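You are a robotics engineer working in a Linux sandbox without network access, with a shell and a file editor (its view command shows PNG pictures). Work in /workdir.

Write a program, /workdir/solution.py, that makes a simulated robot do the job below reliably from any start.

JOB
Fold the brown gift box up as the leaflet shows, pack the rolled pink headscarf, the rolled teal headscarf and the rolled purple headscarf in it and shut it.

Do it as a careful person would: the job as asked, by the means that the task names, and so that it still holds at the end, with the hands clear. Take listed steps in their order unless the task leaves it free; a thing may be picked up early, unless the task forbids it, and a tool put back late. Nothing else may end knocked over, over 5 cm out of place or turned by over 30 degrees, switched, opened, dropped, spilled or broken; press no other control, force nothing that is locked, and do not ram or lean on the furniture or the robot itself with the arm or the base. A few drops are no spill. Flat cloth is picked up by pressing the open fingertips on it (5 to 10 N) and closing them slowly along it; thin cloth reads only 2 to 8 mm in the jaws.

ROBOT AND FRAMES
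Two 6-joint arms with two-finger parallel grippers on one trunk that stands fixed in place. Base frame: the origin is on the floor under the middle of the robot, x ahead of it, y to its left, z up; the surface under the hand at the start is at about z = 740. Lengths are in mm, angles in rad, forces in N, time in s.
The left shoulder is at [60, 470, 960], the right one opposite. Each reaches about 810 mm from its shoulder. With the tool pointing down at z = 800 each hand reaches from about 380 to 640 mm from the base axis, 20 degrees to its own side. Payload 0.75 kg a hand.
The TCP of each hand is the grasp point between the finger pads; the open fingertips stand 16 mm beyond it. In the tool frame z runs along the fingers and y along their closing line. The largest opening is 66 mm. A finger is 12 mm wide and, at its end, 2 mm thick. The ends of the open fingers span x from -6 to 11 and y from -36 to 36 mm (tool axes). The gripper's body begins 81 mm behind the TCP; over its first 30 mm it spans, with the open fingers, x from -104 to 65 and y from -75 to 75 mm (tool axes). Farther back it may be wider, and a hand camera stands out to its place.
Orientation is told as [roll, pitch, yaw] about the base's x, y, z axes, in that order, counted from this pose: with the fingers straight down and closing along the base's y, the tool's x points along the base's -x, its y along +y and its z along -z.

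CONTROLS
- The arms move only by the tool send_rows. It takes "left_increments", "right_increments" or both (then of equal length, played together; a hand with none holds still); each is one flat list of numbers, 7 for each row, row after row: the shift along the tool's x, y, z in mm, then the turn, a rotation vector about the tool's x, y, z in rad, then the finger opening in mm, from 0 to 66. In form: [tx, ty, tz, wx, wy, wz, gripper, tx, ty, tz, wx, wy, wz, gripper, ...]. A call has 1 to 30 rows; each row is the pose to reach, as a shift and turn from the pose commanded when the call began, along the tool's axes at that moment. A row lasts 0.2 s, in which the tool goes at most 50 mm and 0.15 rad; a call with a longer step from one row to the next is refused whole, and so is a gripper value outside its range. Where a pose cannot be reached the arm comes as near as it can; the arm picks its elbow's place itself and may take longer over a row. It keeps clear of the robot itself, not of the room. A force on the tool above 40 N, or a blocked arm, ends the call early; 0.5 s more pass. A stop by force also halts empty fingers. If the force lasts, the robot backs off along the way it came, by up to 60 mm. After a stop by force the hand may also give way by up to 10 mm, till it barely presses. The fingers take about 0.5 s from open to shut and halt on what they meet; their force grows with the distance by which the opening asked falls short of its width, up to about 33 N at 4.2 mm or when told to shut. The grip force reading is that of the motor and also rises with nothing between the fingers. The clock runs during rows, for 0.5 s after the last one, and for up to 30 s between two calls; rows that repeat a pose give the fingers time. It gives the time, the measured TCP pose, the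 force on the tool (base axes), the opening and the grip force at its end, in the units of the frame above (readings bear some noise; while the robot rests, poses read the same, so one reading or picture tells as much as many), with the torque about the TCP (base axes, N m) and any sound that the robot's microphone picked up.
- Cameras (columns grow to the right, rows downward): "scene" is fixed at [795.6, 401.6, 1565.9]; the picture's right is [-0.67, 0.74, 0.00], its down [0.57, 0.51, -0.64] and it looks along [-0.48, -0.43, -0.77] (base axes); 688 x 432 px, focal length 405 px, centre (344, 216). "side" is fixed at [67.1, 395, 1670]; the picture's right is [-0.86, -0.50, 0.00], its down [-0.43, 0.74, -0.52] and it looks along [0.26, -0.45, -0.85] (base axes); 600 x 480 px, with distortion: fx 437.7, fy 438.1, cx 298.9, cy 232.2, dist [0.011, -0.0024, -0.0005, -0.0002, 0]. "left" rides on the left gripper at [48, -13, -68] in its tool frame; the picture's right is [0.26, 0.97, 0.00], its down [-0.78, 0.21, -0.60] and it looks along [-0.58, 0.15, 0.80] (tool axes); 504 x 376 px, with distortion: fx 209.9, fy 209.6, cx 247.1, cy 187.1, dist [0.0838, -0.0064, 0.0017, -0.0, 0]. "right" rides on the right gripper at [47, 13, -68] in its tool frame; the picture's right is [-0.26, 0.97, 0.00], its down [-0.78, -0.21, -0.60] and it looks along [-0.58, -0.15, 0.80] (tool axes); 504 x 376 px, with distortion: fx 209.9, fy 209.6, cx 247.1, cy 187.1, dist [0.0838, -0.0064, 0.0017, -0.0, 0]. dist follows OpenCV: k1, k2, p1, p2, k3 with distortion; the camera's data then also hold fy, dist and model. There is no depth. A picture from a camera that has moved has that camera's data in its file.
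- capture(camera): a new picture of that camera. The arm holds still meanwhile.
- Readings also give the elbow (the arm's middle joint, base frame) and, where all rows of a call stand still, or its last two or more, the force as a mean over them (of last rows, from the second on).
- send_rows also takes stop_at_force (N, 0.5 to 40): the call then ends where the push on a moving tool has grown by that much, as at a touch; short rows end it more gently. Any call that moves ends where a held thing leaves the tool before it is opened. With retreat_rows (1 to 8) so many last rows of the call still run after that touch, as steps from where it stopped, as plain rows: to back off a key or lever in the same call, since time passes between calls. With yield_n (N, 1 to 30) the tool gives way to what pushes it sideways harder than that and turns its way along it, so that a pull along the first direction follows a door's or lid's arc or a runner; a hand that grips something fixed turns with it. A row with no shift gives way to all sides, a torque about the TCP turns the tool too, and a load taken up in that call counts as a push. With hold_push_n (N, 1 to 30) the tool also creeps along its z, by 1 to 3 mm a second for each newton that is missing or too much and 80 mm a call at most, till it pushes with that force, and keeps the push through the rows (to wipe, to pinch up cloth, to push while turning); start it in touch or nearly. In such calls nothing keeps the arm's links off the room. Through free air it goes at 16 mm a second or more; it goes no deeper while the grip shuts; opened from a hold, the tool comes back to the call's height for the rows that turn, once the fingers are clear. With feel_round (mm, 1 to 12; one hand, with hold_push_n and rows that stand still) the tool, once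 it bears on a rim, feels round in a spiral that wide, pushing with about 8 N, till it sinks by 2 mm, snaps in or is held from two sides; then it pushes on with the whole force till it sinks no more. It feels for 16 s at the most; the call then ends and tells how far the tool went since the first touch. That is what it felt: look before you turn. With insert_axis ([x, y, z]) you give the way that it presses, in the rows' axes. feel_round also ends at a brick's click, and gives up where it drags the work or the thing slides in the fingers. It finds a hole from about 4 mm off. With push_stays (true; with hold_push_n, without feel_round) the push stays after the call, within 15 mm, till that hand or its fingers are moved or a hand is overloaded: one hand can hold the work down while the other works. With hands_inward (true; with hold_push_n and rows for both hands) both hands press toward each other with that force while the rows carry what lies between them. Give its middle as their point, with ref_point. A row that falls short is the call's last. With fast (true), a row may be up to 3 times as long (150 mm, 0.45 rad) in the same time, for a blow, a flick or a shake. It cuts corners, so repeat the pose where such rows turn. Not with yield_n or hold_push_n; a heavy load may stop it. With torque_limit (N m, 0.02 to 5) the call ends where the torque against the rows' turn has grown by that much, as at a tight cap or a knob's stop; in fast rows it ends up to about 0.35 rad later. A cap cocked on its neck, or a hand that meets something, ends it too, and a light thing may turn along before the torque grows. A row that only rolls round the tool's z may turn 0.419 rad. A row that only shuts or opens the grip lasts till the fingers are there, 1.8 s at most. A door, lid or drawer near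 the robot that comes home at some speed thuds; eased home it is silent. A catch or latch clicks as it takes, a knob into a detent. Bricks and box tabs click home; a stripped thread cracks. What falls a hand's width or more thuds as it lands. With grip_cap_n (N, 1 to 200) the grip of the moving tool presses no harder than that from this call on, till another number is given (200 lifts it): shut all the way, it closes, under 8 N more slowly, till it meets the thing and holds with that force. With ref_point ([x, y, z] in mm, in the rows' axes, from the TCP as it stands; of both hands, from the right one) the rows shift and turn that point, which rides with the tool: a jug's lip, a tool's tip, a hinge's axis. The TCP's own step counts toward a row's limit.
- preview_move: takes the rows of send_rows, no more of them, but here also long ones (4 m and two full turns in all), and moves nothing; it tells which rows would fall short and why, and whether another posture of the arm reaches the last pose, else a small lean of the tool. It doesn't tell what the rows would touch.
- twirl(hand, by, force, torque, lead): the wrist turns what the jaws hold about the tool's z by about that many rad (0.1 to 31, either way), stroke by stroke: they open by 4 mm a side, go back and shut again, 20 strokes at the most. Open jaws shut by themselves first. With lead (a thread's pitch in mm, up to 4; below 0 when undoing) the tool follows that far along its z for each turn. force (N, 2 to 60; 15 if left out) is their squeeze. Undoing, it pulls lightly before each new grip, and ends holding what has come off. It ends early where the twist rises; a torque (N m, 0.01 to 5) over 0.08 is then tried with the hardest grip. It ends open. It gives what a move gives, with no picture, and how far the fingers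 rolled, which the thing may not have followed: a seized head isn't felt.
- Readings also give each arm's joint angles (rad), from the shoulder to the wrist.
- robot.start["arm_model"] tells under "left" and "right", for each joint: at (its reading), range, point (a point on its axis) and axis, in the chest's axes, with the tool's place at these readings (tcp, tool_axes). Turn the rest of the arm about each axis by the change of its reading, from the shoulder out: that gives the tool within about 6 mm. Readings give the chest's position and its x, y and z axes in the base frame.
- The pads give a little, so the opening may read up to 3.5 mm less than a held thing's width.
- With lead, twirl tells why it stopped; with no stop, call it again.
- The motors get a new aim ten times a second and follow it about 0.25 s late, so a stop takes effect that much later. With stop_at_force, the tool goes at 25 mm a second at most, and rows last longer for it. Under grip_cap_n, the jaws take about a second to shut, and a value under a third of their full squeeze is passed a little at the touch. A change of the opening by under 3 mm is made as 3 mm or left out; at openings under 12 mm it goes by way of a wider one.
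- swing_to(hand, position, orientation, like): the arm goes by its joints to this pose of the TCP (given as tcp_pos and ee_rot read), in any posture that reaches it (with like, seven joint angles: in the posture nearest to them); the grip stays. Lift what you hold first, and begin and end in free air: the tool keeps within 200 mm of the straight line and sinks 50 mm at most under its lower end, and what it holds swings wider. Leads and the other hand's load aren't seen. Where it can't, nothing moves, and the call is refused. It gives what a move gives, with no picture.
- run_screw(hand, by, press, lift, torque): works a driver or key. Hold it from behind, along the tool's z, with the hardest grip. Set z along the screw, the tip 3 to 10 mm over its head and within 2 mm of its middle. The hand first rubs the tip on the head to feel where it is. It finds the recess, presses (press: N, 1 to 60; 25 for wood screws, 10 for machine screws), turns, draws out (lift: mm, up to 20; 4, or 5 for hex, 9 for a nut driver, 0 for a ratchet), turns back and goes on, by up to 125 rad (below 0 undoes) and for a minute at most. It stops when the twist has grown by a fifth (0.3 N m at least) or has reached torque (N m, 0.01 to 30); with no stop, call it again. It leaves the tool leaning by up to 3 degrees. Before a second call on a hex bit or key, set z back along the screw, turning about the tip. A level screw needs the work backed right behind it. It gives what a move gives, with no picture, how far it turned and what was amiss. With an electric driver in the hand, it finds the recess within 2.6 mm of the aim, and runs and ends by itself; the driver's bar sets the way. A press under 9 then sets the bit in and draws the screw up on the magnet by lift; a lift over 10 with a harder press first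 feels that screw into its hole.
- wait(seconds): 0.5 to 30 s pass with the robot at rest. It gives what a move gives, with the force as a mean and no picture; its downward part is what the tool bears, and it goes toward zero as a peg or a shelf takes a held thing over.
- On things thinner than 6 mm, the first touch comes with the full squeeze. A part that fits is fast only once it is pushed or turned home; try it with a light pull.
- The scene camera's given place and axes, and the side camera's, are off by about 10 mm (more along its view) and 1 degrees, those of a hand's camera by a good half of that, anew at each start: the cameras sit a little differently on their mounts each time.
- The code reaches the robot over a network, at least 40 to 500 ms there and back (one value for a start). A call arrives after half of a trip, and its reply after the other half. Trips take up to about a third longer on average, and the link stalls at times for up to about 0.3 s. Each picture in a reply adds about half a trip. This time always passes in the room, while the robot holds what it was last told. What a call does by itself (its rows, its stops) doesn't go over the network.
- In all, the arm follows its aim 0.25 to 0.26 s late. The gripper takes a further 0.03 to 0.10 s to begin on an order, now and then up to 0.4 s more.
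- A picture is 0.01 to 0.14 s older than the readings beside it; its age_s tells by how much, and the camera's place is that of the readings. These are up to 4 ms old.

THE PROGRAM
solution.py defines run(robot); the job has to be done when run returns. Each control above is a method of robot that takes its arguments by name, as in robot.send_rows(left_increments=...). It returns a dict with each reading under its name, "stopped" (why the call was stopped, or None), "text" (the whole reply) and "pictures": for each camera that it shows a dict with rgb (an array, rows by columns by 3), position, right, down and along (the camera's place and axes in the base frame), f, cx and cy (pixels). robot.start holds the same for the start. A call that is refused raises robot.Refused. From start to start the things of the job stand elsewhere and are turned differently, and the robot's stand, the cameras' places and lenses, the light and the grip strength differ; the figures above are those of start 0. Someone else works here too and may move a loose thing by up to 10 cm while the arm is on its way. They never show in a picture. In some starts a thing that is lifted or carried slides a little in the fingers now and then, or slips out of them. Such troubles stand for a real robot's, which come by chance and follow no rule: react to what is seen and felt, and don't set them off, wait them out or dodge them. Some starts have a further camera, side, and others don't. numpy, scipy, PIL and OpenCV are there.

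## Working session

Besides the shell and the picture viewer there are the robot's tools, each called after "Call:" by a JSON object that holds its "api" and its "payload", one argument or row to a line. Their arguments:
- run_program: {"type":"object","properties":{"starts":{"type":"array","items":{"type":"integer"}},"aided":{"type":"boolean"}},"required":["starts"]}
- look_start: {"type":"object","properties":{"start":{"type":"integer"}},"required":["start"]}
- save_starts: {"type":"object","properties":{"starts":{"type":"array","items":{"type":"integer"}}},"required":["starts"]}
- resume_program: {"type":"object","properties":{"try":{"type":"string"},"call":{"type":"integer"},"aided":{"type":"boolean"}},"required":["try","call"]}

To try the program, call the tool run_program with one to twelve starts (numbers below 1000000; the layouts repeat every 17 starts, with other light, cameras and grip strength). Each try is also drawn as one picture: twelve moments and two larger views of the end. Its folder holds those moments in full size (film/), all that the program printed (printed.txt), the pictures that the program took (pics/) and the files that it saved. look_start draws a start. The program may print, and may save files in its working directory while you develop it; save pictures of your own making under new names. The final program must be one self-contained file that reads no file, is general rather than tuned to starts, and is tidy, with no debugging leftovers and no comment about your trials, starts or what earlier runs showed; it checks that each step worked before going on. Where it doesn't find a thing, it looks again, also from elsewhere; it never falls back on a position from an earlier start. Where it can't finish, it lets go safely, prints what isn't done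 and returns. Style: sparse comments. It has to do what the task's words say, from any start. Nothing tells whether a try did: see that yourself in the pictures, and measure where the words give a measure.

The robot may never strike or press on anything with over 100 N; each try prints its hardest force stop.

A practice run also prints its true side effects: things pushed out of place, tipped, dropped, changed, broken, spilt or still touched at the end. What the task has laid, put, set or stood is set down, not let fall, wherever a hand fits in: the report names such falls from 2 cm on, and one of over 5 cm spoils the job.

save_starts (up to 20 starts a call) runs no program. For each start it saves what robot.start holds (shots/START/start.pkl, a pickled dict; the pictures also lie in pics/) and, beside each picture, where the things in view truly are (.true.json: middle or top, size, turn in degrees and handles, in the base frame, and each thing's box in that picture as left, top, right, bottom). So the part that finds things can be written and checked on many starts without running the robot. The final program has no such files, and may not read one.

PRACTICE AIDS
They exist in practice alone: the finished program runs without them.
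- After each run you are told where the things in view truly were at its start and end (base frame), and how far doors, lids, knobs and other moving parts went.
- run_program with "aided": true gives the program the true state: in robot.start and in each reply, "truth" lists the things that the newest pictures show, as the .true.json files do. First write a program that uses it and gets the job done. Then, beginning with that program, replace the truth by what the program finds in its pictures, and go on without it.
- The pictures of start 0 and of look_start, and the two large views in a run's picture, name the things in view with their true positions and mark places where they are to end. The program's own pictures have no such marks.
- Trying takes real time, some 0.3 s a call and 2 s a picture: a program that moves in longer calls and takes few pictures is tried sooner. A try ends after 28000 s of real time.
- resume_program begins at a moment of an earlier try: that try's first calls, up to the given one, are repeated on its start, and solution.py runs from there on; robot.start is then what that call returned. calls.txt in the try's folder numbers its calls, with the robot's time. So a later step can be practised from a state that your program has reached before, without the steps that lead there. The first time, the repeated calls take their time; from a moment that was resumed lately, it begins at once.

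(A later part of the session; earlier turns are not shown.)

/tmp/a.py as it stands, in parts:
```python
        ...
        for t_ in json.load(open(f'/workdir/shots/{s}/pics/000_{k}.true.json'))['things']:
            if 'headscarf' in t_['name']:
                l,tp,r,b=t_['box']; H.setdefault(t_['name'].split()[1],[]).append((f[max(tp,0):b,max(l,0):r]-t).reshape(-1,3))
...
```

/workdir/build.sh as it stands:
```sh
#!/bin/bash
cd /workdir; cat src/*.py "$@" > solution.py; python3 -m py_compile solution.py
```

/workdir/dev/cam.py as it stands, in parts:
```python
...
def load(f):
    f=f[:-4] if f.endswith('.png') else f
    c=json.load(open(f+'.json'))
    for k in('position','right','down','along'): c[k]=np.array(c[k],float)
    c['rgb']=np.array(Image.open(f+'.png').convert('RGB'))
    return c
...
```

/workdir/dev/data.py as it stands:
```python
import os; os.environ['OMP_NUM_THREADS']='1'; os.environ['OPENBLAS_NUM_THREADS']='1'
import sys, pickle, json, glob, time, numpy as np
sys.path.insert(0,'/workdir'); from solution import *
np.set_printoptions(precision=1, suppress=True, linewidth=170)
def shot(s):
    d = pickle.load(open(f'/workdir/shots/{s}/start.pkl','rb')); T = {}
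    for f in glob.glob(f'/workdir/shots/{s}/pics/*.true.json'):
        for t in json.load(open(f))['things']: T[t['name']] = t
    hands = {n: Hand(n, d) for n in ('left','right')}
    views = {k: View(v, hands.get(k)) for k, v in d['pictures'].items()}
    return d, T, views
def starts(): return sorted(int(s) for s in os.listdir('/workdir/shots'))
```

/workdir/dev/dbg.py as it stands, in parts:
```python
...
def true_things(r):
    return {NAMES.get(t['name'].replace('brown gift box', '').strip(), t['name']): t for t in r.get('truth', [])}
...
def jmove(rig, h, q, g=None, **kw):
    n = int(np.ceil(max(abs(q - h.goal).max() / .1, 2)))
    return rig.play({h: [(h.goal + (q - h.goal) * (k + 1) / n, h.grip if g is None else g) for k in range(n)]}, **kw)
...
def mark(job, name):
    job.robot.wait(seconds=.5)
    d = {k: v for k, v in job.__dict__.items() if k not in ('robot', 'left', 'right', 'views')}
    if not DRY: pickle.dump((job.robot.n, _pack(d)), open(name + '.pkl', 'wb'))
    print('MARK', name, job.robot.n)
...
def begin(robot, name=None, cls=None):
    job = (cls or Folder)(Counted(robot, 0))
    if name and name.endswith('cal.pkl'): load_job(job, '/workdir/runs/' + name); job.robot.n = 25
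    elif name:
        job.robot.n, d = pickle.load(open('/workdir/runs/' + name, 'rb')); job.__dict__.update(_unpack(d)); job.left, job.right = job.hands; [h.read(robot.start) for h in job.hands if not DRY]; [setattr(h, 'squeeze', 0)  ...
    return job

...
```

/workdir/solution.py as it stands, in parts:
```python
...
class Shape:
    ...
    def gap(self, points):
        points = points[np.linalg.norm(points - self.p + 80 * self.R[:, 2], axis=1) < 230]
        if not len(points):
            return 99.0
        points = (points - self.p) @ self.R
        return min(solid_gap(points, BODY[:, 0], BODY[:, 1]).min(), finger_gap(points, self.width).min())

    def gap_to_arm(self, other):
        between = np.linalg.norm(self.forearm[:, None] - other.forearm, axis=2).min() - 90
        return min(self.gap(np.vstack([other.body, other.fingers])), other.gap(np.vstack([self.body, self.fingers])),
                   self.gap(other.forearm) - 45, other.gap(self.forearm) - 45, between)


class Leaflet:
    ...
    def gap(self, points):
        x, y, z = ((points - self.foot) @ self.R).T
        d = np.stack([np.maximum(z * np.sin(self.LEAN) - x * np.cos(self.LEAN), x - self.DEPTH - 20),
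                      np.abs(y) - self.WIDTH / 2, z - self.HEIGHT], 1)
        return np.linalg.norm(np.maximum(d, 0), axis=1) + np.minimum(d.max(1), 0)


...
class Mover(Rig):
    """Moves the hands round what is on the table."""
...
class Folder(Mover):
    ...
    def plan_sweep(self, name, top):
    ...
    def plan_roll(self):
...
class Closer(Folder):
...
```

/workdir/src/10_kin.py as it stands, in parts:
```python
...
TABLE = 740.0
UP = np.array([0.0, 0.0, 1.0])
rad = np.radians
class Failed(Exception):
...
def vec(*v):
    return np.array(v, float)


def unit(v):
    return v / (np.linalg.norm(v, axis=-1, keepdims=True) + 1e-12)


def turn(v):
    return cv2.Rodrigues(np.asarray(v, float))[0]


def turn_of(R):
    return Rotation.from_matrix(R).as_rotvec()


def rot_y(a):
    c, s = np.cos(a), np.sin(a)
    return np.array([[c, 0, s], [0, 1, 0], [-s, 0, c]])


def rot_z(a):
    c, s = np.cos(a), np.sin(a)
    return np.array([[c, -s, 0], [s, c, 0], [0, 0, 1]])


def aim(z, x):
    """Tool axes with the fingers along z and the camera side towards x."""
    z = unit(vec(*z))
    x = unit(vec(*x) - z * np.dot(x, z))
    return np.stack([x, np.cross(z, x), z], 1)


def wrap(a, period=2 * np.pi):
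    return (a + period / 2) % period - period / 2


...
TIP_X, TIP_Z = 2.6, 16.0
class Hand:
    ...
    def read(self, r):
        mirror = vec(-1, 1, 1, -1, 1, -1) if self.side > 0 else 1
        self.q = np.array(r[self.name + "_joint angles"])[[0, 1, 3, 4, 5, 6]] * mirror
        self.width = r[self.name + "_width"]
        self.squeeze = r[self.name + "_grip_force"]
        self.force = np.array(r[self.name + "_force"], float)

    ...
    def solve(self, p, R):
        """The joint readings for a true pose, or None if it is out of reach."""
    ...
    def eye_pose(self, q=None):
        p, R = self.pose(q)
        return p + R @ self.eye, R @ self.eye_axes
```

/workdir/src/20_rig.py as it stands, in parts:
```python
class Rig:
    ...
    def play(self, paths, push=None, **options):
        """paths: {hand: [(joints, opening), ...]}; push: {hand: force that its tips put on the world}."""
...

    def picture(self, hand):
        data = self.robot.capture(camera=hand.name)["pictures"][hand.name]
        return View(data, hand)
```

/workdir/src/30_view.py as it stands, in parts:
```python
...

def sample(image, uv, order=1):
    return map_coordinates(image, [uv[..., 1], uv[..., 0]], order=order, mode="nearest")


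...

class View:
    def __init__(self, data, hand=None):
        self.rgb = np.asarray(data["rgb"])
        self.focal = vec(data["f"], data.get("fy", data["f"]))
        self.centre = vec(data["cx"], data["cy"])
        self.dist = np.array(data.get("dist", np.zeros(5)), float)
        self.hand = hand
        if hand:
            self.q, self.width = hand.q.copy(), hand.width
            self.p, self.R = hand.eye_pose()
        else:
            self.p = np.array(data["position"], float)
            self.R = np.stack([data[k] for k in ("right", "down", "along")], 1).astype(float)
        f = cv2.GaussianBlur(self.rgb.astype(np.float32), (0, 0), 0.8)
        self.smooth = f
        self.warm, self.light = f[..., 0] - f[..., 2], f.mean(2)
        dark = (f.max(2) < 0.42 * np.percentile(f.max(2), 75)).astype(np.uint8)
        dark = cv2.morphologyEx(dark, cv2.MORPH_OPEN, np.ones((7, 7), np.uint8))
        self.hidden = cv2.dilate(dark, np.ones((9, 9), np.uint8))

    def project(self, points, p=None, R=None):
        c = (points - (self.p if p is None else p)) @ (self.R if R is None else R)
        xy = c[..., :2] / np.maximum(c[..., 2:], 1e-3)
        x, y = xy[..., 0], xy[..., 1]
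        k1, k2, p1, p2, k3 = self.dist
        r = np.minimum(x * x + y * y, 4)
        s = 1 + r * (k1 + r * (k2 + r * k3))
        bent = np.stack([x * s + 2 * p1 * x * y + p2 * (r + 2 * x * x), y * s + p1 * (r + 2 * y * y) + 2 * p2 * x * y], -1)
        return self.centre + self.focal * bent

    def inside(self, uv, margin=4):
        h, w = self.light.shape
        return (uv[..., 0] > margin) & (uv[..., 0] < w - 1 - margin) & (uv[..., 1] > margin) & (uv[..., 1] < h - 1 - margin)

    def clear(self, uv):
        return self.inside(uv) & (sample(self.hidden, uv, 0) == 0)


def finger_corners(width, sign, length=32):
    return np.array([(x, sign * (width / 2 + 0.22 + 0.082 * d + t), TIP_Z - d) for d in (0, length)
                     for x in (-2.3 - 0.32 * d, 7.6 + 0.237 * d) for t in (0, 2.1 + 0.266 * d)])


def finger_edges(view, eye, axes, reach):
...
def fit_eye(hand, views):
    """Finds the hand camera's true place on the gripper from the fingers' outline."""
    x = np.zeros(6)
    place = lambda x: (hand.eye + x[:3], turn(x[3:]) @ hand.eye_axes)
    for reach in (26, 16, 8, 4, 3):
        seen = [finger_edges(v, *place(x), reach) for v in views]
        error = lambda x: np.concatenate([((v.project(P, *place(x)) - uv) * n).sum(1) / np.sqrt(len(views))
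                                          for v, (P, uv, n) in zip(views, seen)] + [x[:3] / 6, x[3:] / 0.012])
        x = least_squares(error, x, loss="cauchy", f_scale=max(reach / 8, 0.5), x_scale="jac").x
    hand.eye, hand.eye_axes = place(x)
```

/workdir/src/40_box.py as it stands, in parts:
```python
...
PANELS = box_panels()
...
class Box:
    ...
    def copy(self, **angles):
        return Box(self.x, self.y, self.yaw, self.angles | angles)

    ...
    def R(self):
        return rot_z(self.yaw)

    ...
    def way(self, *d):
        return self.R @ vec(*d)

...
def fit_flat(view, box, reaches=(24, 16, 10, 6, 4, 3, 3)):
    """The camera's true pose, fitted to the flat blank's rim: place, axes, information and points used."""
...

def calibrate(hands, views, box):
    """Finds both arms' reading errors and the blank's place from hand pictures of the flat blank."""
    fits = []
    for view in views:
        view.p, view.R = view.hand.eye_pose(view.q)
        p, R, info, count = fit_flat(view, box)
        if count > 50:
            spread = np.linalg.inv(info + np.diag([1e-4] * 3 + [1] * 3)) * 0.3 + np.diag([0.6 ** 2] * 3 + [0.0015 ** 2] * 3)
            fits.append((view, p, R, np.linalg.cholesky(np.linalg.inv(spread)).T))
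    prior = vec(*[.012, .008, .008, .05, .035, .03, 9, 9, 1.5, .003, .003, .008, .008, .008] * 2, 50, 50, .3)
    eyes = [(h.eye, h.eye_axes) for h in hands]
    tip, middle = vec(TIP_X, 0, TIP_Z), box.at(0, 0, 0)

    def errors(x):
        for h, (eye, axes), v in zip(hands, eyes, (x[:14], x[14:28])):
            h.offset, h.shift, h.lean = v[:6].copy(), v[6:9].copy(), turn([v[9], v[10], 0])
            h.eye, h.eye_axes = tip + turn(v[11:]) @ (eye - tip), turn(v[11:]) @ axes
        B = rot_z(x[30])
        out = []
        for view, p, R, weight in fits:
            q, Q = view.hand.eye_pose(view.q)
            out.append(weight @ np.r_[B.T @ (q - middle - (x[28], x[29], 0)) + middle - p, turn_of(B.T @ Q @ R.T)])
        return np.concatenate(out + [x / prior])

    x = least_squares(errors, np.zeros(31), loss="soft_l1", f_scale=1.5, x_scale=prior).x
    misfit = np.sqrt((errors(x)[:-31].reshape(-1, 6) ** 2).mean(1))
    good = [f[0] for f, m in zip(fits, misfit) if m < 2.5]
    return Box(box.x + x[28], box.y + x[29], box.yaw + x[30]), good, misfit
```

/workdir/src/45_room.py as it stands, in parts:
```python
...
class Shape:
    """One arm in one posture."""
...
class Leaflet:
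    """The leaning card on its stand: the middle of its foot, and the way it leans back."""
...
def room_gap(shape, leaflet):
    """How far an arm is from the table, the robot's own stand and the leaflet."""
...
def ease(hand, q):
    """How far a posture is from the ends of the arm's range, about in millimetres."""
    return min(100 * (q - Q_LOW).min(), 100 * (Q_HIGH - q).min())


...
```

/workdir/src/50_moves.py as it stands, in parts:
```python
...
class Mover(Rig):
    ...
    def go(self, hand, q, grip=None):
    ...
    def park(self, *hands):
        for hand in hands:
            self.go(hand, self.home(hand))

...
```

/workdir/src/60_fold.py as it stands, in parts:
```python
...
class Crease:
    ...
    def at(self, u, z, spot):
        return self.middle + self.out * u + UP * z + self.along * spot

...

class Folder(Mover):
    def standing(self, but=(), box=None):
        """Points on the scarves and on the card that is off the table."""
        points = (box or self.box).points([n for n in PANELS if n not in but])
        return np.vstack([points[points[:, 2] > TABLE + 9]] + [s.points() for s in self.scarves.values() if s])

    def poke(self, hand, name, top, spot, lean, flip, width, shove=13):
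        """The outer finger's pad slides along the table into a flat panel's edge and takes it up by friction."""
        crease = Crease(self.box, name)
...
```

View /tmp/m.png

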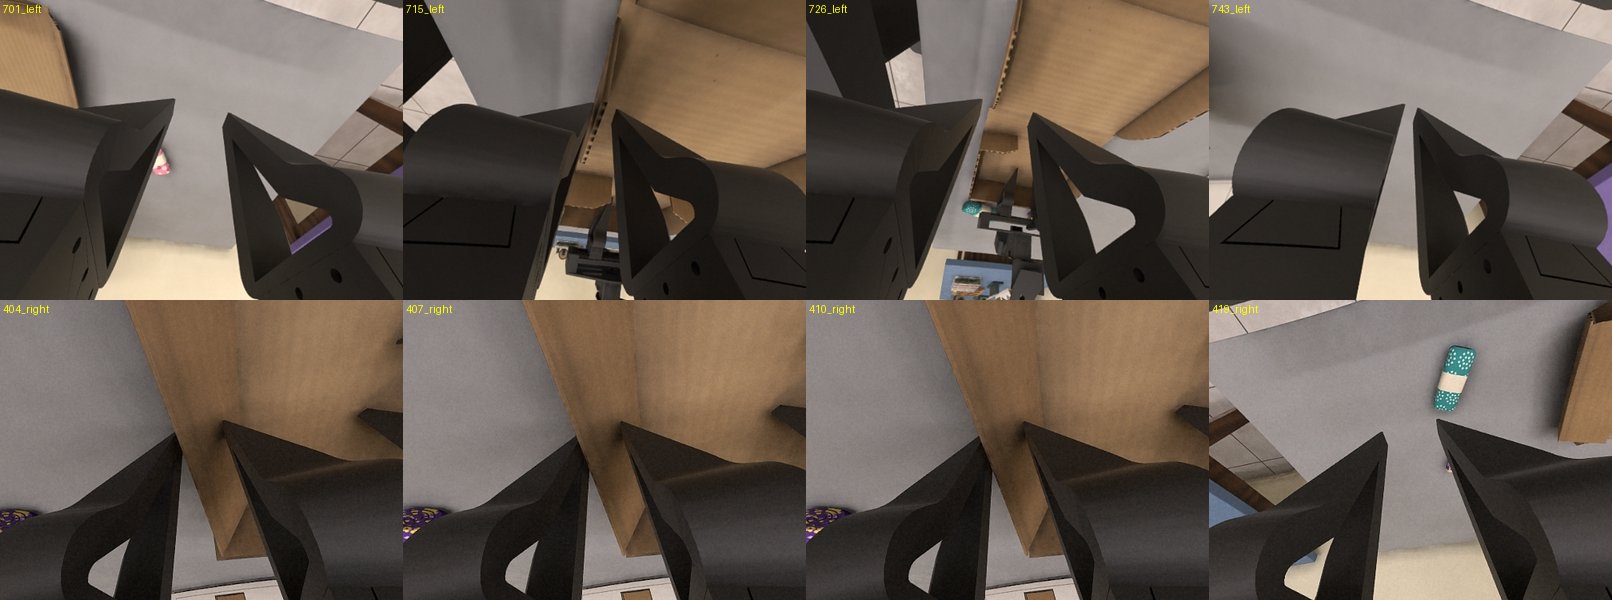

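```bash
cd /workdir && sed -i "s/if 'headscarf' in t_\['name'\]:/if 'headscarf' in t_['name'] and 'box' in t_:/" /tmp/a.py && python3 /tmp/a.py
```

```text
(no output)
```

View /tmp/m.png

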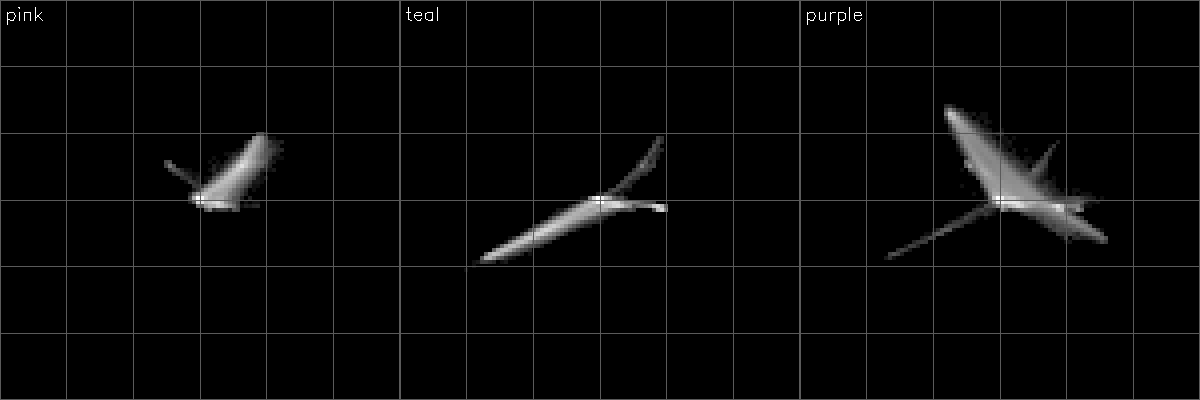

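```bash
cd /workdir && python3 - <<'EOF'
import re
p='src/30_view.py'; s=open(p).read()
s=s.replace('''class View:
    def __init__(self, data, hand=None):
        self.rgb = np.asarray(data["rgb"])''','''class View:
    """A picture, with its colours told as the way they differ from the table's grey."""

    def __init__(self, data, hand=None, grey=None):
        self.rgb = np.asarray(data["rgb"])''')
s=s.replace('''        self.smooth = f
        self.warm, self.light = f[..., 0] - f[..., 2], f.mean(2)
        dark = (f.max(2) < 0.42 * np.percentile(f.max(2), 75)).astype(np.uint8)
        dark = cv2.morphologyEx(dark, cv2.MORPH_OPEN, np.ones((7, 7), np.uint8))
        self.hidden = cv2.dilate(dark, np.ones((9, 9), np.uint8))
''','''        self.smooth = f
        self.warm, self.light = f[..., 0] - f[..., 2], f.mean(2)
        r, g, self.blue = np.log(f + 4).transpose(2, 0, 1)
        self.tint = r - self.blue + 1j * (g - (r + self.blue) / 2)
        dark = (f.max(2) < 0.42 * np.percentile(f.max(2), 75)) & (np.abs(self.tint) < 0.45)
        dark = cv2.morphologyEx(dark.astype(np.uint8), cv2.MORPH_OPEN, np.ones((7, 7), np.uint8))
        self.hidden = cv2.dilate(dark, np.ones((9, 9), np.uint8))
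        self.grey = self.table_tint() if grey is None else grey
        self.tint -= self.grey

    def table_tint(self):
        uv = self.project(PLAN[40:90, 25:-25].reshape(-1, 3))
        u, v = uv[self.clear(uv)].astype(int).T
        tints = np.r_[self.tint[v, u], 0]
        tints = tints[np.abs(tints.imag) < 0.08]
        tints = tints[np.abs(tints.real - np.percentile(tints.real, 20, method="nearest")) < 0.08]
        return np.median(tints.real) + 1j * np.median(tints.imag)

    def card(self):
        return np.clip(self.tint.real / CARD_TINT.real, 0, 1) * (np.abs(self.tint.imag - 0.13 * self.tint.real) < 0.1)

    def colour(self, hue):
        return np.clip(np.abs(self.tint) / 0.2 - 0.5, 0, 1) * (np.abs(wrap(np.angle(self.tint) - hue)) < rad(24))

    def seen(self, image, points):
        """An image's values at points in the room; 0 where these are out of sight."""
        uv = self.project(points)
        return sample(image, uv) * self.clear(uv)
''')
s=s.replace('''def sample(image, uv, order=1):''','''CELL = 4.0
PLAN = np.stack(np.meshgrid(np.arange(120, 800, CELL), np.arange(-640, 640, CELL), [TABLE], indexing="ij"), -1)[:, :, 0]
CARD_TINT = 0.45 + 0.06j


def sample(image, uv, order=1):''')
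open(p,'w').write(s)
EOF
cat > src/47_find.py <<'EOF'


# ---------------------------------------------------------------- finding things on the table

HUES = {"pink": rad(-42), "teal": rad(153), "purple": rad(-120)}


class Scarf:
    """A roll that lies with its length along its own y."""
    WIDTH, LENGTH, HEIGHT = 42.0, 100.0, 25.0
    SKIN = np.array([(21 * np.cos(a), y, 12.5 * (1 + np.sin(a))) for a in np.linspace(0, np.pi, 5) for y in np.linspace(-50, 50, 9)])

    def __init__(self, x, y, yaw):
        self.x, self.y, self.yaw = x, y, yaw

    @property
    def middle(self):
        return vec(self.x, self.y, TABLE + self.HEIGHT / 2)

    def points(self):
        return self.SKIN @ rot_z(self.yaw).T + (self.x, self.y, TABLE)


def stencil(shapes, yaw, size):
    """Weighted outlines, turned by yaw and drawn on the plan's cells."""
    image = np.zeros((2 * size + 1,) * 2, np.float32)
    for weight, outline in shapes:
        cells = np.array(outline) @ rot_z(yaw)[:2, :2].T / CELL + size
        cv2.fillPoly(image, [np.round(16 * (cells[:, ::-1])).astype(np.int32)], float(weight), shift=4)
    return image


def best_match(plan, stencils, near=None, pull=0.0):
    """Where on the plan which stencil fits best: x, y, yaw and the share of a perfect score."""
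    best = 0, 0, 0, -np.inf
    cost = 0 if near is None else pull * np.linalg.norm(PLAN[..., :2] - near, axis=2)
    for yaw, image in stencils.items():
        score = cv2.filter2D(plan.astype(np.float32), -1, image, borderType=cv2.BORDER_CONSTANT) / np.abs(image).sum() - cost
        i, j = np.unravel_index(score.argmax(), score.shape)
        if score[i, j] > best[3]:
            best = *PLAN[i, j, :2], yaw, score[i, j]
    return best


def blank_stencil(yaw):
    card = stencil([(1, panel[3]) for panel in PANELS.values()], yaw, 85)
    halo = cv2.dilate(card, cv2.getStructuringElement(cv2.MORPH_ELLIPSE, (19, 19)))
    return 2 * card - halo


def find_blank(views, yaws=rad(np.arange(-90, 90, 3)), **prior):
    plan = sum(v.seen(2 * v.card() - 1, PLAN) for v in views)
    *place, score = best_match(np.clip(plan, -1, 1), {yaw: blank_stencil(yaw) for yaw in yaws}, **prior)
    return Box(*place) if score > 0.15 else None


def line_up(view, box):
    """Shifts a picture's camera over the table until the blank in it lies on the given one."""
    seen = find_blank([view], box.yaw + rad(np.arange(-12, 13, 2)), near=(box.x, box.y), pull=3e-4)
    if seen:
        swing = rot_z(box.yaw - seen.yaw)
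        view.p, view.R = box.at(0, 0, 0) + swing @ (view.p - seen.at(0, 0, 0)), swing @ view.R


def block(x, y0, y1):
    return [(-x, y0), (x, y0), (x, y1), (-x, y1)]


def find_scarf(views, name):
    """A roll is two coloured ends with a pale band between them."""
    shapes = [(-0.5, block(33, -62, 62)), (0, block(22, -51, 51)), (1, block(19, 15, 48)), (1, block(19, -48, -15)), (-1, block(19, -7, 7))]
    stencils = {yaw: stencil(shapes, yaw, 18) for yaw in rad(np.arange(0, 180, 6))}
    found = []
    for view in views:
        colour = view.colour(HUES[name])
        x, y, yaw, score = best_match(view.seen(colour, PLAN + 14 * UP), stencils)
        scarf = Scarf(x, y, yaw)
        if score > 0.13 and view.clear(view.project(scarf.points())).mean() > 0.9:
            found.append((np.linalg.norm(view.p - scarf.middle) + 500 * (view.hand is None) - 500 * score, view, colour, scarf))
    return trim_scarf(*min(found, key=lambda f: f[0])[1:]) if found else None


def trim_scarf(view, colour, scarf):
    """Takes place and turn from the outline of all the colour near a first guess."""
    grid = np.stack(np.meshgrid(np.arange(-32, 33.0), np.arange(-62, 63.0), [14]), -1).reshape(-1, 3)
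    points = grid @ rot_z(scarf.yaw).T + (scarf.x, scarf.y, TABLE)
    points = points[view.seen(colour, points) > 0.6, :2].astype(np.float32)
    m = cv2.moments(cv2.convexHull(points))
    yaw = 0.5 * np.arctan2(2 * m["mu11"], m["mu20"] - m["mu02"]) - np.pi / 2
    return Scarf(m["m10"] / m["m00"], m["m01"] / m["m00"], wrap(yaw, np.pi))


def leaflet_score(views, places, margin):
    """How much paler than its surroundings a leaflet's sheet is at each place (x, y, yaw)."""
    half, up = Leaflet.WIDTH / 2, vec(np.sin(Leaflet.LEAN), 0, np.cos(Leaflet.LEAN))
    pairs = [(up * margin + (0, y, 0), vec(-margin, y, 0)) for y in np.linspace(margin - half, half - margin, 14)]
    pairs += [(up * s + (0, side * (half - margin), 0), up * s + (0, side * (half + margin), 0))
              for side in (-1, 1) for s in np.linspace(20, 200, 6)]
    x, y, z = np.array(pairs).transpose(2, 0, 1)[:, None]
    X, Y, yaw = places.T[..., None, None]
    c, s = np.cos(yaw), np.sin(yaw)
    points = np.stack([X + c * x - s * y, Y + s * x + c * y, TABLE + z + 0 * X], -1)
    score = 0
    for view in views:
        uv = view.project(points)
        level = sample(cv2.morphologyEx(view.blue, cv2.MORPH_CLOSE, np.ones((3, 3), np.uint8)), uv)
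        pale = sample(np.abs(view.tint), uv[..., 0, :], 0) < 0.2
        rise = np.clip(level[..., 0] - level[..., 1], -0.15, 0.25) - 0.06
        facing = ((view.p[0] - X) * c + (view.p[1] - Y) * s)[:, 0] < (view.p[2] - TABLE) * up[0] / up[2] - 100
        score = score + (np.where(pale, rise, -0.1) * view.clear(uv).all(-1) * facing).sum(1)
    return score


def find_leaflet(views):
    around = lambda *axes: np.stack(np.meshgrid(*axes), -1).reshape(-1, 3)
    places = around(np.arange(400, 860, 18), np.arange(-400, 401, 25), rad(np.arange(-60, 61, 6)))
    for margin in (20, 12, 6, 4):
        score = leaflet_score(views, places, margin)
        best, steps = places[np.argsort(-score)[:8]], np.linspace(-1, 1, 7) * margin
        places = (best[:, None] + around(0.8 * steps, steps, steps / 250)).reshape(-1, 3)
        if margin == 12 and score.max() < 2:
            return None
    return Leaflet(*best[0])
EOF
./build.sh && cat > /tmp/a.py <<'EOF'
import sys; sys.path.insert(0,'/workdir/dev')
from data import *
import multiprocessing as mp
def one(s):
    d,T,V=shot(s); vs=list(V.values()); t=time.time()
    b=find_blank(vs); tb=T['brown gift box']; o=f'{s:2} box {vec(b.x,b.y,np.degrees(b.yaw))-[*tb["centre"][:2],tb["yaw"]]}'
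    for n in HUES:
        c=find_scarf(vs,n); tc=T[f'rolled {n} headscarf']
        o+=f' {n[:2]} '+(str(np.r_[c.middle[:2]-tc['centre'][:2], wrap(np.degrees(c.yaw)-tc['yaw'],180)].round().astype(int)) if c else 'NONE')
    t1=time.time(); l=find_leaflet(vs)
    return s%17, o+(f' leaf {l.foot[:2].round()} {np.degrees(np.arctan2(l.R[1,0],l.R[0,0])):.0f}' if l else ' NOLEAF')+f' {t1-t:.1f} {time.time()-t1:.1f}s'
with mp.Pool() as P:
    for _,o in sorted(P.map(one,starts())): print(o)
EOF
python3 /tmp/a.py
```

```text
 0 box [  2. -12.  -2.] pi NONE te [ -4 -20   3] pu [ -9 -25  10] leaf [647.  43.] -12 1.9 1.2s
17 box [-2.  0. -2.] pi [-1  2  0] te NONE pu [ 420 1128  -66] leaf [635.  53.] -13 1.8 1.1s
34 box [ 6. 12. -2.] pi [12 19  0] te NONE pu [ 1 23  7] leaf [646.  59.] -13 1.8 1.2s
 1 box [ 3.  2. -2.] pi [-21 -27   0] te [-30  25  -5] pu [-43  35   1] leaf [702. -29.] -14 1.6 1.1s
18 box [-9. 10.  1.] pi [-25 -24   0] te [-25  25  -4] pu [-37  33   1] leaf [640. -11.] -16 1.8 1.0s
35 box [ -9. -14.  -2.] pi [-5 -1 -2] te [-5 26 -5] pu [-16  26  -1] leaf [648. -28.] -15 1.8 1.0s
 2 box [  1. -18.   0.] pi NONE te [-27  16  -1] pu [-24  25   1] leaf [712.  10.] 18 1.9 1.1s
19 box [ -7. -18.   0.] pi NONE te [-17  19  -3] pu [-14  13   1] leaf [709.  36.] 17 1.3 1.1s
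36 box [-11.   2.   0.] pi [-8  2  0] te [-32  12  -1] pu [-10   4   1] leaf [703.   3.] 18 1.8 0.7s
 3 box [-8.  2. -5.] pi [ 9 15  0] te [-35   8  -1] pu [ 3 27  9] leaf [776. -45.] -2 1.8 1.0s
20 box [ 0. -2. -2.] pi [10  4  1] te [-2  1  0] pu [-35   9   4] leaf [760. -38.] -6 1.9 1.1s
 4 box [-1.  2.  0.] pi [-4  2 -1] te [-5 -7  0] pu [-11  -5   0] leaf [693.  18.] 12 1.8 1.0s
21 box [-9. -2. -3.] pi [ -9 -10  -3] te [-11 -13   0] pu [-12 -13   3] leaf [710.   6.] 12 1.9 1.1s
 5 box [11.  2.  2.] pi [17  6  6] te [ 24 -24   4] pu [ 18 -34   9] leaf [677. 126.] 13 2.0 1.1s
22 box [  7. -22.   2.] pi [-20  -8  -3] te [ 26 -24   3] pu [ 24 -30   8] leaf [667. 115.] 12 1.9 1.1s
 6 box [ 9. -7.  0.] pi [ -1 -10   1] te [-7  5  0] pu [-9  6  2] leaf [474.  55.] 38 1.5 1.0s
23 box [  1. -11.   0.] pi [  3 -15   1] te [-13   4  -1] pu [-13   6   2] leaf [548. 100.] 5 1.3 0.9s
 7 box [9. 5. 1.] pi [14  6 -3] te [11 -3  2] pu [ 48 -18 -88] leaf [632. 108.] -16 1.8 1.1s
24 box [-7. -7. -2.] pi [-4 -3 -3] te [20 13  2] pu [16 -6  0] leaf [640.  66.] -23 1.8 1.0s
 8 box [12. -5.  2.] pi [14 -6  0] te NONE pu [0 0 4] leaf [ 624. -153.] -14 1.7 1.0s
25 box [ 4. 11. -1.] pi [18  2  3] te NONE pu [-10  10   2] leaf [ 651. -150.] -17 1.9 1.2s
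 9 box [-2. -2.  1.] pi [-1 25 -2] te [-5 -3  4] pu [ -9 -12   8] leaf [496. -38.] 5 1.7 1.0s
26 box [-6. -2.  1.] pi [ 3 19 -3] te [-19   1   4] pu [-4  7  1] leaf [505. -11.] 4 1.9 1.2s
10 box [  9. -21.   1.] pi [-13 -35   0] te [-46  -7  -2] pu [-38  -3   4] leaf [619. 199.] -4 1.4 0.9s
27 box [-7. -5.  1.] pi [-21 -26  -1] te [-54 -13  -3] pu [-48  24  19] leaf [585. 225.] -6 2.0 1.1s
11 box [-21.  21.  -1.] pi [  5 -31  -3] te [  9 -22   6] pu [ 17 -32   8] leaf [529.  73.] 12 1.7 0.9s
28 box [-13. -11.  -3.] pi [-40   5  -1] te [ -8 -24   2] pu [ 3 -3  6] leaf [544.  41.] 10 1.6 1.0s
12 box [ 6.  6. -1.] pi [12 15  4] te [17  8  2] pu [20  3  1] leaf [502. -15.] -3 1.7 1.2s
29 box [-6. 10. -1.] pi [14  4 -1] te [ 8 -1  1] pu [12 -1  0] leaf [490. -17.] -6 1.9 1.0s
13 box [ 5. -1. -2.] pi [-10  -6   0] te [12 12 -1] pu [10 12  2] leaf [639. -51.] 0 1.9 1.1s
30 box [ 1. 11. -2.] pi [ 4 11 -1] te [-13   8  -1] pu [-10  10   2] leaf [630. -45.] 1 1.8 1.1s
14 box [ 4. 18.  1.] pi [ -5 -11   1] te [ 8 23  3] pu [-21   2   7] leaf [ 531. -118.] 17 1.3 0.9s
31 box [-4. -6. -2.] pi [-12   1   3] te [-7 -4 -1] pu [-11  -5   3] leaf [ 528. -116.] 19 1.8 1.0s
15 box [12. -8.  3.] pi [13 -8  1] te [13  8  2] pu [11 -5  3] leaf [679. -71.] -2 1.4 1.0s
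32 box [ 4. -8.  3.] pi [ 9 -3  2] te [23  4  1] pu [22  1  2] leaf [690. -76.] -3 1.3 0.6s
16 box [14. -4.  1.] pi [ 12 -10   1] te [  7 -21  -1] pu [-11  28   0] leaf [681. -39.] -8 1.8 1.0s
33 box [14. -8.  1.] pi [14 -1  0] te [  7 -59 -11] pu [-30  21   0] leaf [597. -62.] -10 1.7 1.1s
```

```bash
cd /workdir && cat > /tmp/a.py <<'EOF'
import sys; sys.path.insert(0,'/workdir/dev')
from data import *
class R: start = pickle.load(open('/workdir/shots/4/start.pkl','rb'))
job = Closer(R)
A={'side+':84,'side-':84,'front ear+':83,'front ear-':83,'back ear+':83,'back ear-':83}
job.box=Box(400,-42,0,A)
import solution
solution.card_room=lambda g: 12+g
def show(m, avoid):
    print(m.hand.name, np.round(m.how) if len(m.how)>2 else (m.how[0], m.how[1][:,2], m.how[1][:,0]), f'cost {m.cost:.1f} room {m.room:.1f} card', np.array([s.gap(avoid) for s in m.shapes]))
o=Mover.rate; last=[]
def rate(self, options, avoid):
    r=o(self,options,avoid); last.append((r,avoid)); return r
Mover.rate=rate
for f in (lambda: job.plan_sweep('top',108), lambda: (job.box.angles.update(top=58), job.plan_roll())[1]):
    last.clear(); s,w,h=f(); print(s)
    for r,av in last:
        for m in r[:4]+[x for x in r if x in (w,h)]: show(m,av)
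        print()
EOF
python3 /tmp/a.py; grep -h "sweep top\|roll " runs/0{29,30,31,35}*/printed.txt | head
```

```text
sweep top right [ 0.  0. -1. 20. 26.] -2 w14.0 F[-0.5  2.3 24.4] [386.0, -27.0, 742.0] 6.0  {}
roll [ 0  0 -1] 11 tips [-10.   60.8  37.   13.7] w66.1 F[-2.2 -2.4  2.2] [379.0, -9.0, 741.0] 6.0  {'front': 25.2, 'front ear+': 76.2, 'front ear-': 75.5}
roll [ 0  0 -1] -2 tips [-6.6 62.6 38.1 13.4] w66.1/66 g0 F[-1.5 -2.9  1. ] d[-0.2 -0.2] H[-2.7  3.7 22.1] [379.0, -10.0, 741.0] 5.0  {'front': 27.0, 'front ear+': 76.2}Traceback (most recent call last):
  File "/tmp/a.py", line 16, in <module>
    last.clear(); s,w,h=f(); print(s)
                        ~^^
  File "/tmp/a.py", line 15, in <lambda>
    for f in (lambda: job.plan_sweep('top',108), lambda: (job.box.angles.update(top=58), job.plan_roll())[1]):
                      ~~~~~~~~~~~~~~^^^^^^^^^^^
  File "/workdir/solution.py", line 1107, in plan_sweep
    return self.pair(works, self.holds(spots, swept, width=14 if name == "top" else 36))
           ~~~~~~~~~^^^^^^^^^^^^^^^^^^^^^^^^^^^^^^^^^^^^^^^^^^^^^^^^^^^^^^^^^^^^^^^^^^^^
  File "/workdir/solution.py", line 919, in pair
    raise Failed("no room for both hands")
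solution.Failed: no room for both hands
```

```bash
cd /workdir && cat > /tmp/a.py <<'EOF'
import sys; sys.path.insert(0,'/workdir/dev')
from data import *
class R: start = pickle.load(open('/workdir/shots/4/start.pkl','rb'))
job = Closer(R)
A={'side+':84,'side-':84,'front ear+':83,'front ear-':83,'back ear+':83,'back ear-':83}
job.box=Box(400,-42,0,A)
import solution
solution.card_room=lambda g: 12+g
def show(m, avoid):
    print(m.hand.name, np.round(m.how) if len(m.how)>2 else (m.how[0], m.how[1][:,2], m.how[1][:,0]), f'cost {m.cost:.1f} room {m.room:.1f} card', np.array([s.gap(avoid) for s in m.shapes]))
o=Mover.rate; last=[]
def rate(self, options, avoid):
    r=o(self,options,avoid); last.append((r,avoid)); return r
Mover.rate=rate
for f in (lambda: job.plan_sweep('top',108), lambda: (job.box.angles.update(top=58), job.plan_roll())[1]):
    last.clear()
    try: s,w,h=f(); print(s)
    except Failed: print('failed')
    for r,av in last:
        print(len(r))
        for m in r[:4]: show(m,av)
    W,H=last[0][0],last[1][0]
    g=sorted(((min(s.gap_to_arm(h.shapes[-1]) for s in w.shapes),i,j) for i,w in enumerate(W[:60]) for j,h in enumerate(H[:40]) if w.hand is not h.hand),reverse=True)
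    for x,i,j in g[:3]: print('arm gap',x,np.array([s.gap_to_arm(H[j].shapes[-1]) for s in W[i].shapes])); show(W[i],last[0][1]); show(H[j],last[1][1])
EOF
python3 /tmp/a.py; grep -n "top" runs/029_start4/printed.txt | head; ls runs/029_start4
```

```text
failed
147
right [ 0  0 -1 40 20 12] cost -3.3 room 22.0 card [49.5 72.9 69.8 59.  53.8 42.2 35.5]
right [ 0  0 -1 40 20 40] cost -3.3 room 22.0 card [49.5 72.9 69.8 59.  53.8 45.2 39.5]
right [ 0  0 -1 66 20 12] cost -3.3 room 22.0 card [30.5 54.3 50.7 41.9 40.2 38.9 35.6]
right [ 0  0 -1 66 20 40] cost -3.3 room 22.0 card [30.5 54.3 50.7 41.9 40.2 43.3 40.1]
53
left ((0, -92), array([ 0.3, -0.5, -0.8]), array([-0.4,  0.7, -0.6])) cost 3.7 room 11.8 card [ 2.8 -0.2]
right ((0, -92), array([-0. ,  0.3, -0.9]), array([ 0. , -0.9, -0.3])) cost 1.7 room 7.6 card [-3.3 -4.4]
right ((0, -92), array([-0. ,  0.3, -0.9]), array([-0. ,  0.9,  0.3])) cost 1.7 room 7.3 card [-3.3 -4.7]
left ((-15, -92), array([-0. , -0.6, -0.8]), array([-0. , -0.8,  0.6])) cost 3.9 room 8.4 card [8.5 2.4]
arm gap -4.927778282533211 [-4.9 31.2 37.4 25.2  7.4 14.5 11.5]
right [-18.   0.  -1.  40.  20.  40.] cost -2.1 room 22.0 card [43.7 66.4 63.8 51.8 44.7 33.7 25.6]
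left ((-15, -92), array([-0. , -0.7, -0.7]), array([ 0. ,  0.7, -0.7])) cost 5.0 room 7.6 card [9.  3.5]
arm gap -4.927778282534035 [-4.9 29.2 37.4 25.2  5.9  7.1  8.5]
right [-18. -15.  -1.  40.  20.  40.] cost 0.4 room 22.0 card [38.9 67.7 64.9 52.5 46.6 36.  28.8]
left ((-15, -92), array([-0. , -0.7, -0.7]), array([ 0. ,  0.7, -0.7])) cost 5.0 room 7.6 card [9.  3.5]
arm gap -4.927778282541183 [-4.9 29.  37.4 25.2  5.9  5.4  5. ]
right [-18. -15.  -1.  40.  20.  40.] cost 0.4 room 22.0 card [38.9 67.7 64.9 52.5 46.6 36.  28.8]
left ((0, -92), array([-0. , -0.7, -0.7]), array([ 0. ,  0.7, -0.7])) cost 4.0 room 7.6 card [10.3 16.7]
1.495333362116881
31
left ((0, 45), array([-0. , -0.3, -0.9]), array([ 0. ,  0.9, -0.3])) cost 1.7 room 19.9 card [22.1  7.9]
left ((0, 45), array([-0. , -0.3, -0.9]), array([-0. , -0.9,  0.3])) cost 1.7 room 19.5 card [20.7  7.5]
left ((0, 45), array([ 0.2, -0.3, -0.9]), array([-0.5,  0.8, -0.3])) cost 2.4 room 22.0 card [26.7 12.1]
left ((0, 45), array([-0.2, -0.3, -0.9]), array([ 0.5,  0.8, -0.3])) cost 2.4 room 22.0 card [26.7 12.1]
5
right [ 0  0 -1] cost 0.0 room 22.0 card [73.7 36.3 37.3 37.  33.8 33.7 33.1 30.9 27.3]
right [  0 -12  -1] cost 2.0 room 21.5 card [74.  32.7 33.5 33.6 30.  30.  30.  29.4 23.6]
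right [-20   0  -1] cost 2.0 room 20.3 card [66.8 18.7 20.9 20.7 15.1 15.  14.1 11.9  8.3]
right [ 20 -12  -1] cost 4.0 room 21.2 card [67.9 16.1 17.9 17.9 11.1 11.  11.2 10.9  9.2]
arm gap 17.55749015335749 [17.7 17.6]
left ((0, 45), array([-0. , -0.7, -0.7]), array([ 0. ,  0.7, -0.7])) cost 4.0 room 7.6 card [12.7  7.2]
right [-20 -12  -1] cost 4.0 room 18.3 card [67.6 22.7 23.1 22.7 17.  16.8 15.6 12.2  6.3]
arm gap 17.557490153344887 [25.4 17.6]
left ((0, 45), array([-0. , -0.7, -0.7]), array([ 0. ,  0.7, -0.7])) cost 4.0 room 7.6 card [12.7  7.2]
right [-20   0  -1] cost 2.0 room 20.3 card [66.8 18.7 20.9 20.7 15.1 15.  14.1 11.9  8.3]
arm gap 17.55749015333801 [17.7 17.6]
left ((0, 45), array([-0. , -0.7, -0.7]), array([ 0. ,  0.7, -0.7])) cost 4.0 room 7.6 card [12.7  7.2]
right [  0 -12  -1] cost 2.0 room 21.5 card [74.  32.7 33.5 33.6 30.  30.  30.  29.4 23.6]
1:sweep top right [ 0.  0. -1. 20. 26.] -2 w14.0 F[-0.5  2.3 24.4] [386.0, -27.0, 742.0] 6.0  {}
4:poked tips [ 8.8 41.5 34.9 32.1] w27.4 F[ 3.5 -8.3 -1.8] [381.0, -15.0, 742.0] 7.0  {'top': 29.7, 'inner': 14.0}
5:  TROUBLE ['stops so far: 1', 'stopped in row 1 (right hand): the arm was blocked (hand on the other arm); the commanded pose is now the measured one']
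6:top tips [-37.   57.1 -16.6  39.8] w26.3 F[ 0.3 -1.   1.6] [381.0, -14.0, 742.0] 7.0  {'inner': 7.9, 'top': 106.6}
7: [380.0, -8.0, 742.0] 6.0  {'inner': 1.4, 'top': 59.7}
8:MARK top 374
calls.txt
film
film.png
pics
printed.txt
solution.py
top.pkl
```

```bash
cd /workdir && python3 - <<'EOF'
p='src/40_box.py'; s=open(p).read()
i=s.index('def calibrate(')
s=s[:i]+'''def calibrate(hands, views, box):
    """Finds both arms' reading errors and the blank's place from hand pictures of the flat blank."""
    fits = []
    for view in views:
        p, R, info, count = fit_flat(view, box)
        if count > 50:
            spread = np.linalg.inv(info + np.diag([1e-4] * 3 + [1] * 3)) * 0.3 + np.diag([0.6 ** 2] * 3 + [0.0015 ** 2] * 3)
            fits.append((view, p, R, np.linalg.cholesky(np.linalg.inv(spread)).T))
    prior = vec(*[.012, .008, .008, .05, .035, .03, 9, 9, 1.5, .003, .003, .008, .008, .008] * 2, 50, 50, .3)
    tip, middle = vec(TIP_X, 0, TIP_Z), box.at(0, 0, 0)

    def errors(x):
        for h, v in zip(hands, (x[:14], x[14:28])):
            h.offset, h.shift, h.lean = v[:6].copy(), v[6:9].copy(), turn([v[9], v[10], 0])
            h.eye, h.eye_axes = tip + turn(v[11:]) @ (h.mount[0] - tip), turn(v[11:]) @ h.mount[1]
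        B = rot_z(x[30])
        out = []
        for view, p, R, weight in fits:
            q, Q = view.hand.eye_pose(view.q)
            out.append(weight @ np.r_[B.T @ (q - middle - (x[28], x[29], 0)) + middle - p, turn_of(B.T @ Q @ R.T)])
        return np.concatenate(out + [x / prior])

    x = least_squares(errors, np.zeros(31), loss="soft_l1", f_scale=1.5, x_scale=prior).x
    misfit = np.sqrt((errors(x)[:-31].reshape(-1, 6) ** 2).mean(1))
    for view in views:
        view.p, view.R = view.hand.eye_pose(view.q)
    return Box(box.x + x[28], box.y + x[29], box.yaw + x[30]), [f[0] for f, m in zip(fits, misfit) if m < 2.5], misfit
'''
open(p,'w').write(s)
p='src/30_view.py'; s=open(p).read()
s=s.replace('''    hand.eye, hand.eye_axes = place(x)
''','''    hand.eye, hand.eye_axes = hand.mount = place(x)
    for view in views:
        view.p, view.R = hand.eye_pose(view.q)
''')
open(p,'w').write(s)
p='src/20_rig.py'; s=open(p).read()
i=s.index('\n    def picture(')
s=s[:i]
open(p,'w').write(s)
p='src/60_fold.py'; s=open(p).read()
s=s.replace('class Folder(Mover)','class Folder(Looker)')
open(p,'w').write(s)
EOF
cat > src/55_look.py <<'EOF'


# ---------------------------------------------------------------- looking

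def look_pose(hand, point, sight, side, distance):
    """The tool pose that shows a point just above the fingers, with the camera on the given side of them."""
    R = aim(sight, side) @ rot_y(0.3)
    return point - unit(sight) * distance - R @ hand.eye, R


def slanted(way, tilt):
    """Downward, but tilted towards a compass way."""
    return rot_z(way)[:, 0] * np.sin(tilt) - UP * np.cos(tilt)


class Looker(Mover):
    def __init__(self, robot):
        super().__init__(robot)
        self.greys, self.edge = {}, 0.0

    def picture(self, camera):
        hand = camera if isinstance(camera, Hand) else None
        name = hand.name if hand else camera
        return View(self.robot.capture(camera=name)["pictures"][name], hand, self.greys.get(name))

    def look(self, hand, choices, clearance=20):
        """A picture from the first of some poses that is safe to reach, or None."""
        things, other = self.things(), self.other(hand)
        for pose in choices:
            q = hand.solve(*pose)
            if q is None or ease(hand, q) < 3:
                continue
            shape = Shape(hand, q, 66)
            if min(room_gap(shape, self.leaflet), shape.gap(things)) < clearance:
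                continue
            if shape.gap_to_arm(self.shape(other)) < clearance + 15:
                if other.holding is not None:
                    continue
                self.park(other)
            self.go(hand, q, 66)
            self.play({hand: [(q, 66)] * 2})
            return self.picture(hand)

    def overview(self, hand):
        """Pictures of this hand's half of the table, from high up."""
        views = []
        for x, y, z, ahead, inward in ((300, 150, 1000, 0.15, 0.15), (330, 330, 1010, 0.5, 0.1), (290, 370, 990, 0, 0)):
            R = aim((ahead, -inward * hand.side, -1), (-1, 0, 0))
            views.append(self.look(hand, [(vec(x, y * hand.side, z), R)]))
        return [v for v in views if v]

    def gauge_views(self, hand):
        """Pictures of the flat blank with the wrist in many postures."""
        views = []
        for y, yaw, tilt, height in ((60, -1.7, 0.1, 230), (0, -0.6, 0.3, 210), (40, 0.4, -0.1, 250), (-30, 1.4, 0.35, 200), (60, 2.2, 0.1, 230)):
            side = rot_z(hand.side * (yaw - 1)) @ vec(-1, 0, 0)
            sight = unit(-UP + side * (tilt - 0.3) + vec(0, -0.25 * hand.side, 0))
            point = self.box.at(0, 50 + hand.side * y, 0)
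            tries = sorted(product((0, 30, 60), (0, -30, 30, -60, 60), (0, 50, 100)), key=np.linalg.norm)
            views.append(self.look(hand, [look_pose(hand, point + (dx, dy * hand.side, 0), sight, side, (height + dz) / -sight[2])
                                          for dz, dx, dy in tries], 40))
        return [v for v in views if v]

    def survey(self):
        """Finds the things on the table, and how the arms' readings are off."""
        self.park(*sorted(self.hands, key=lambda h: -h.pose()[0][1] * h.side))
        fixed = [self.picture(name) for name in self.robot.start["pictures"] if name not in ("left", "right")]
        views = []
        for hand in self.hands:
            own = self.overview(hand)
            fit_eye(hand, own)
            self.greys[hand.name] = np.median([v.grey.real for v in own]) + 1j * np.median([v.grey.imag for v in own])
            views += own
        self.box, self.leaflet = find_blank(views + fixed), find_leaflet(views + fixed)
        if not self.box:
            raise Failed("the blank is not in sight")
        for hand in self.hands:
            views += self.gauge_views(hand)
            self.park(hand)
        for view in views:
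            line_up(view, self.box)
        for _ in range(2):
            self.box, good, misfit = calibrate(self.hands, views, self.box)
        self.debug(f"calib {misfit}")
        if min(sum(v.hand is h for v in good) for h in self.hands) < 4:
            raise Failed("the hand cameras don't agree on the blank")
        self.leaflet = find_leaflet(views)
        self.scarves = {name: find_scarf(views, name) for name in HUES}
        self.views = views + fixed
EOF
python3 - <<'EOF'
p='/workdir/dev/dbg.py'; s=open(p).read()
s+='''
def dump_views(views): return [dict(rgb=v.rgb, focal=v.focal, centre=v.centre, dist=v.dist, p=v.p, R=v.R, grey=v.grey, hand=v.hand and v.hand.name, q=getattr(v, 'q', None), width=getattr(v, 'width', None)) for v in views]
def dev_survey(job):
    job.survey(); T = true_things(job.robot.start); b = T['base']
    job.gauge = vec(job.box.x - b['centre'][0], job.box.y - b['centre'][1], job.box.yaw - rad(b['yaw']))
    o = f'gauge {job.gauge * (1, 1, 57.3)}'
    for n, c in job.scarves.items():
        t = T.get(f'rolled {n} headscarf')
        o += f' {n[:2]} ' + (str(np.r_[c.middle[:2] - job.gauge[:2] - t['centre'][:2], wrap(np.degrees(c.yaw) - t['yaw'], 180)]) if c and t else str(c))
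    l = job.leaflet
    print(o, l and f'leaf {l.foot[:2]} {np.degrees(np.arctan2(l.R[1, 0], l.R[0, 0])):.0f}')
    pickle.dump((dump_views(job.views), T, vars(job.box)), open('survey.pkl', 'wb'))
'''
open(p,'w').write(s)
EOF
cat > dev/exp.py <<'EOF'
def run(robot):
    job = begin(robot, None, Closer)
    dev_survey(job); mark(job, 'surveyed')
    if abs(job.box.x - 420) < 15 and abs(job.box.y) < 15:
        L, Rt = job.hands; out = []
        for z, tz in ((930, 990),):
            q = L.solve(*look_pose(L, vec(380, -130, tz), vec(0, -1, -0.15), UP, 300)); job.go(L, q, 66)
            for yaw in (0, 90, 180, 270):
                q = Rt.solve(vec(380, -130, 900), aim(-UP, rot_z(rad(yaw + 20))[:, 0] if yaw == 0 else rot_z(rad(yaw))[:, 0]))
                if q is None: print('no', yaw); continue
                jmove(job, Rt, q, 66 if yaw < 180 else 20); out.append((dump_views([job.picture(L)])[0], Rt.pose(), Rt.width))
        pickle.dump(out, open('body.pkl', 'wb'))
EOF
./build.sh dev/dbg.py dev/exp.py && python3 - <<'EOF'
import sys; sys.path.insert(0,'/workdir/dev')
from data import *
class R: start = pickle.load(open('/workdir/shots/3/start.pkl','rb'))
job=Closer(R); L,Rt=job.hands
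print(L.solve(*look_pose(L, vec(380, -130, 990), vec(0, -1, -0.15), UP, 300)))
for yaw in (20,90,180,270): print(Rt.solve(vec(380, -130, 900), aim(-UP, rot_z(rad(yaw))[:, 0])))
for h in job.hands:
  for x, y, z, ahead, inward in ((300, 150, 1000, 0.15, 0.15), (330, 330, 1010, 0.5, 0.1), (290, 370, 990, 0, 0)):
    print(h.solve(vec(x, y * h.side, z),aim((ahead, -inward * h.side, -1), (-1, 0, 0))))
EOF
```

```text
[-0.5  0.4  2.1 -2.1  1.4 -0.5]
[ 0.8  0.5  1.5  0.   1.2 -2.7]
[0.8 0.5 1.5 0.  1.2 2.4]
[0.8 0.5 1.5 0.  1.2 0.8]
[ 0.8  0.5  1.5  0.   1.2 -0.8]
[-0.9  0.   1.8  0.   1.2 -1. ]
[-0.6 -0.4  2.2  0.2  0.9 -0.7]
[-0.4 -0.3  2.1  0.   1.3 -0.4]
[ 0.9  0.   1.8 -0.   1.2  1. ]
[ 0.6 -0.4  2.2 -0.2  0.9  0.7]
[ 0.4 -0.3  2.1  0.   1.3  0.4]
```

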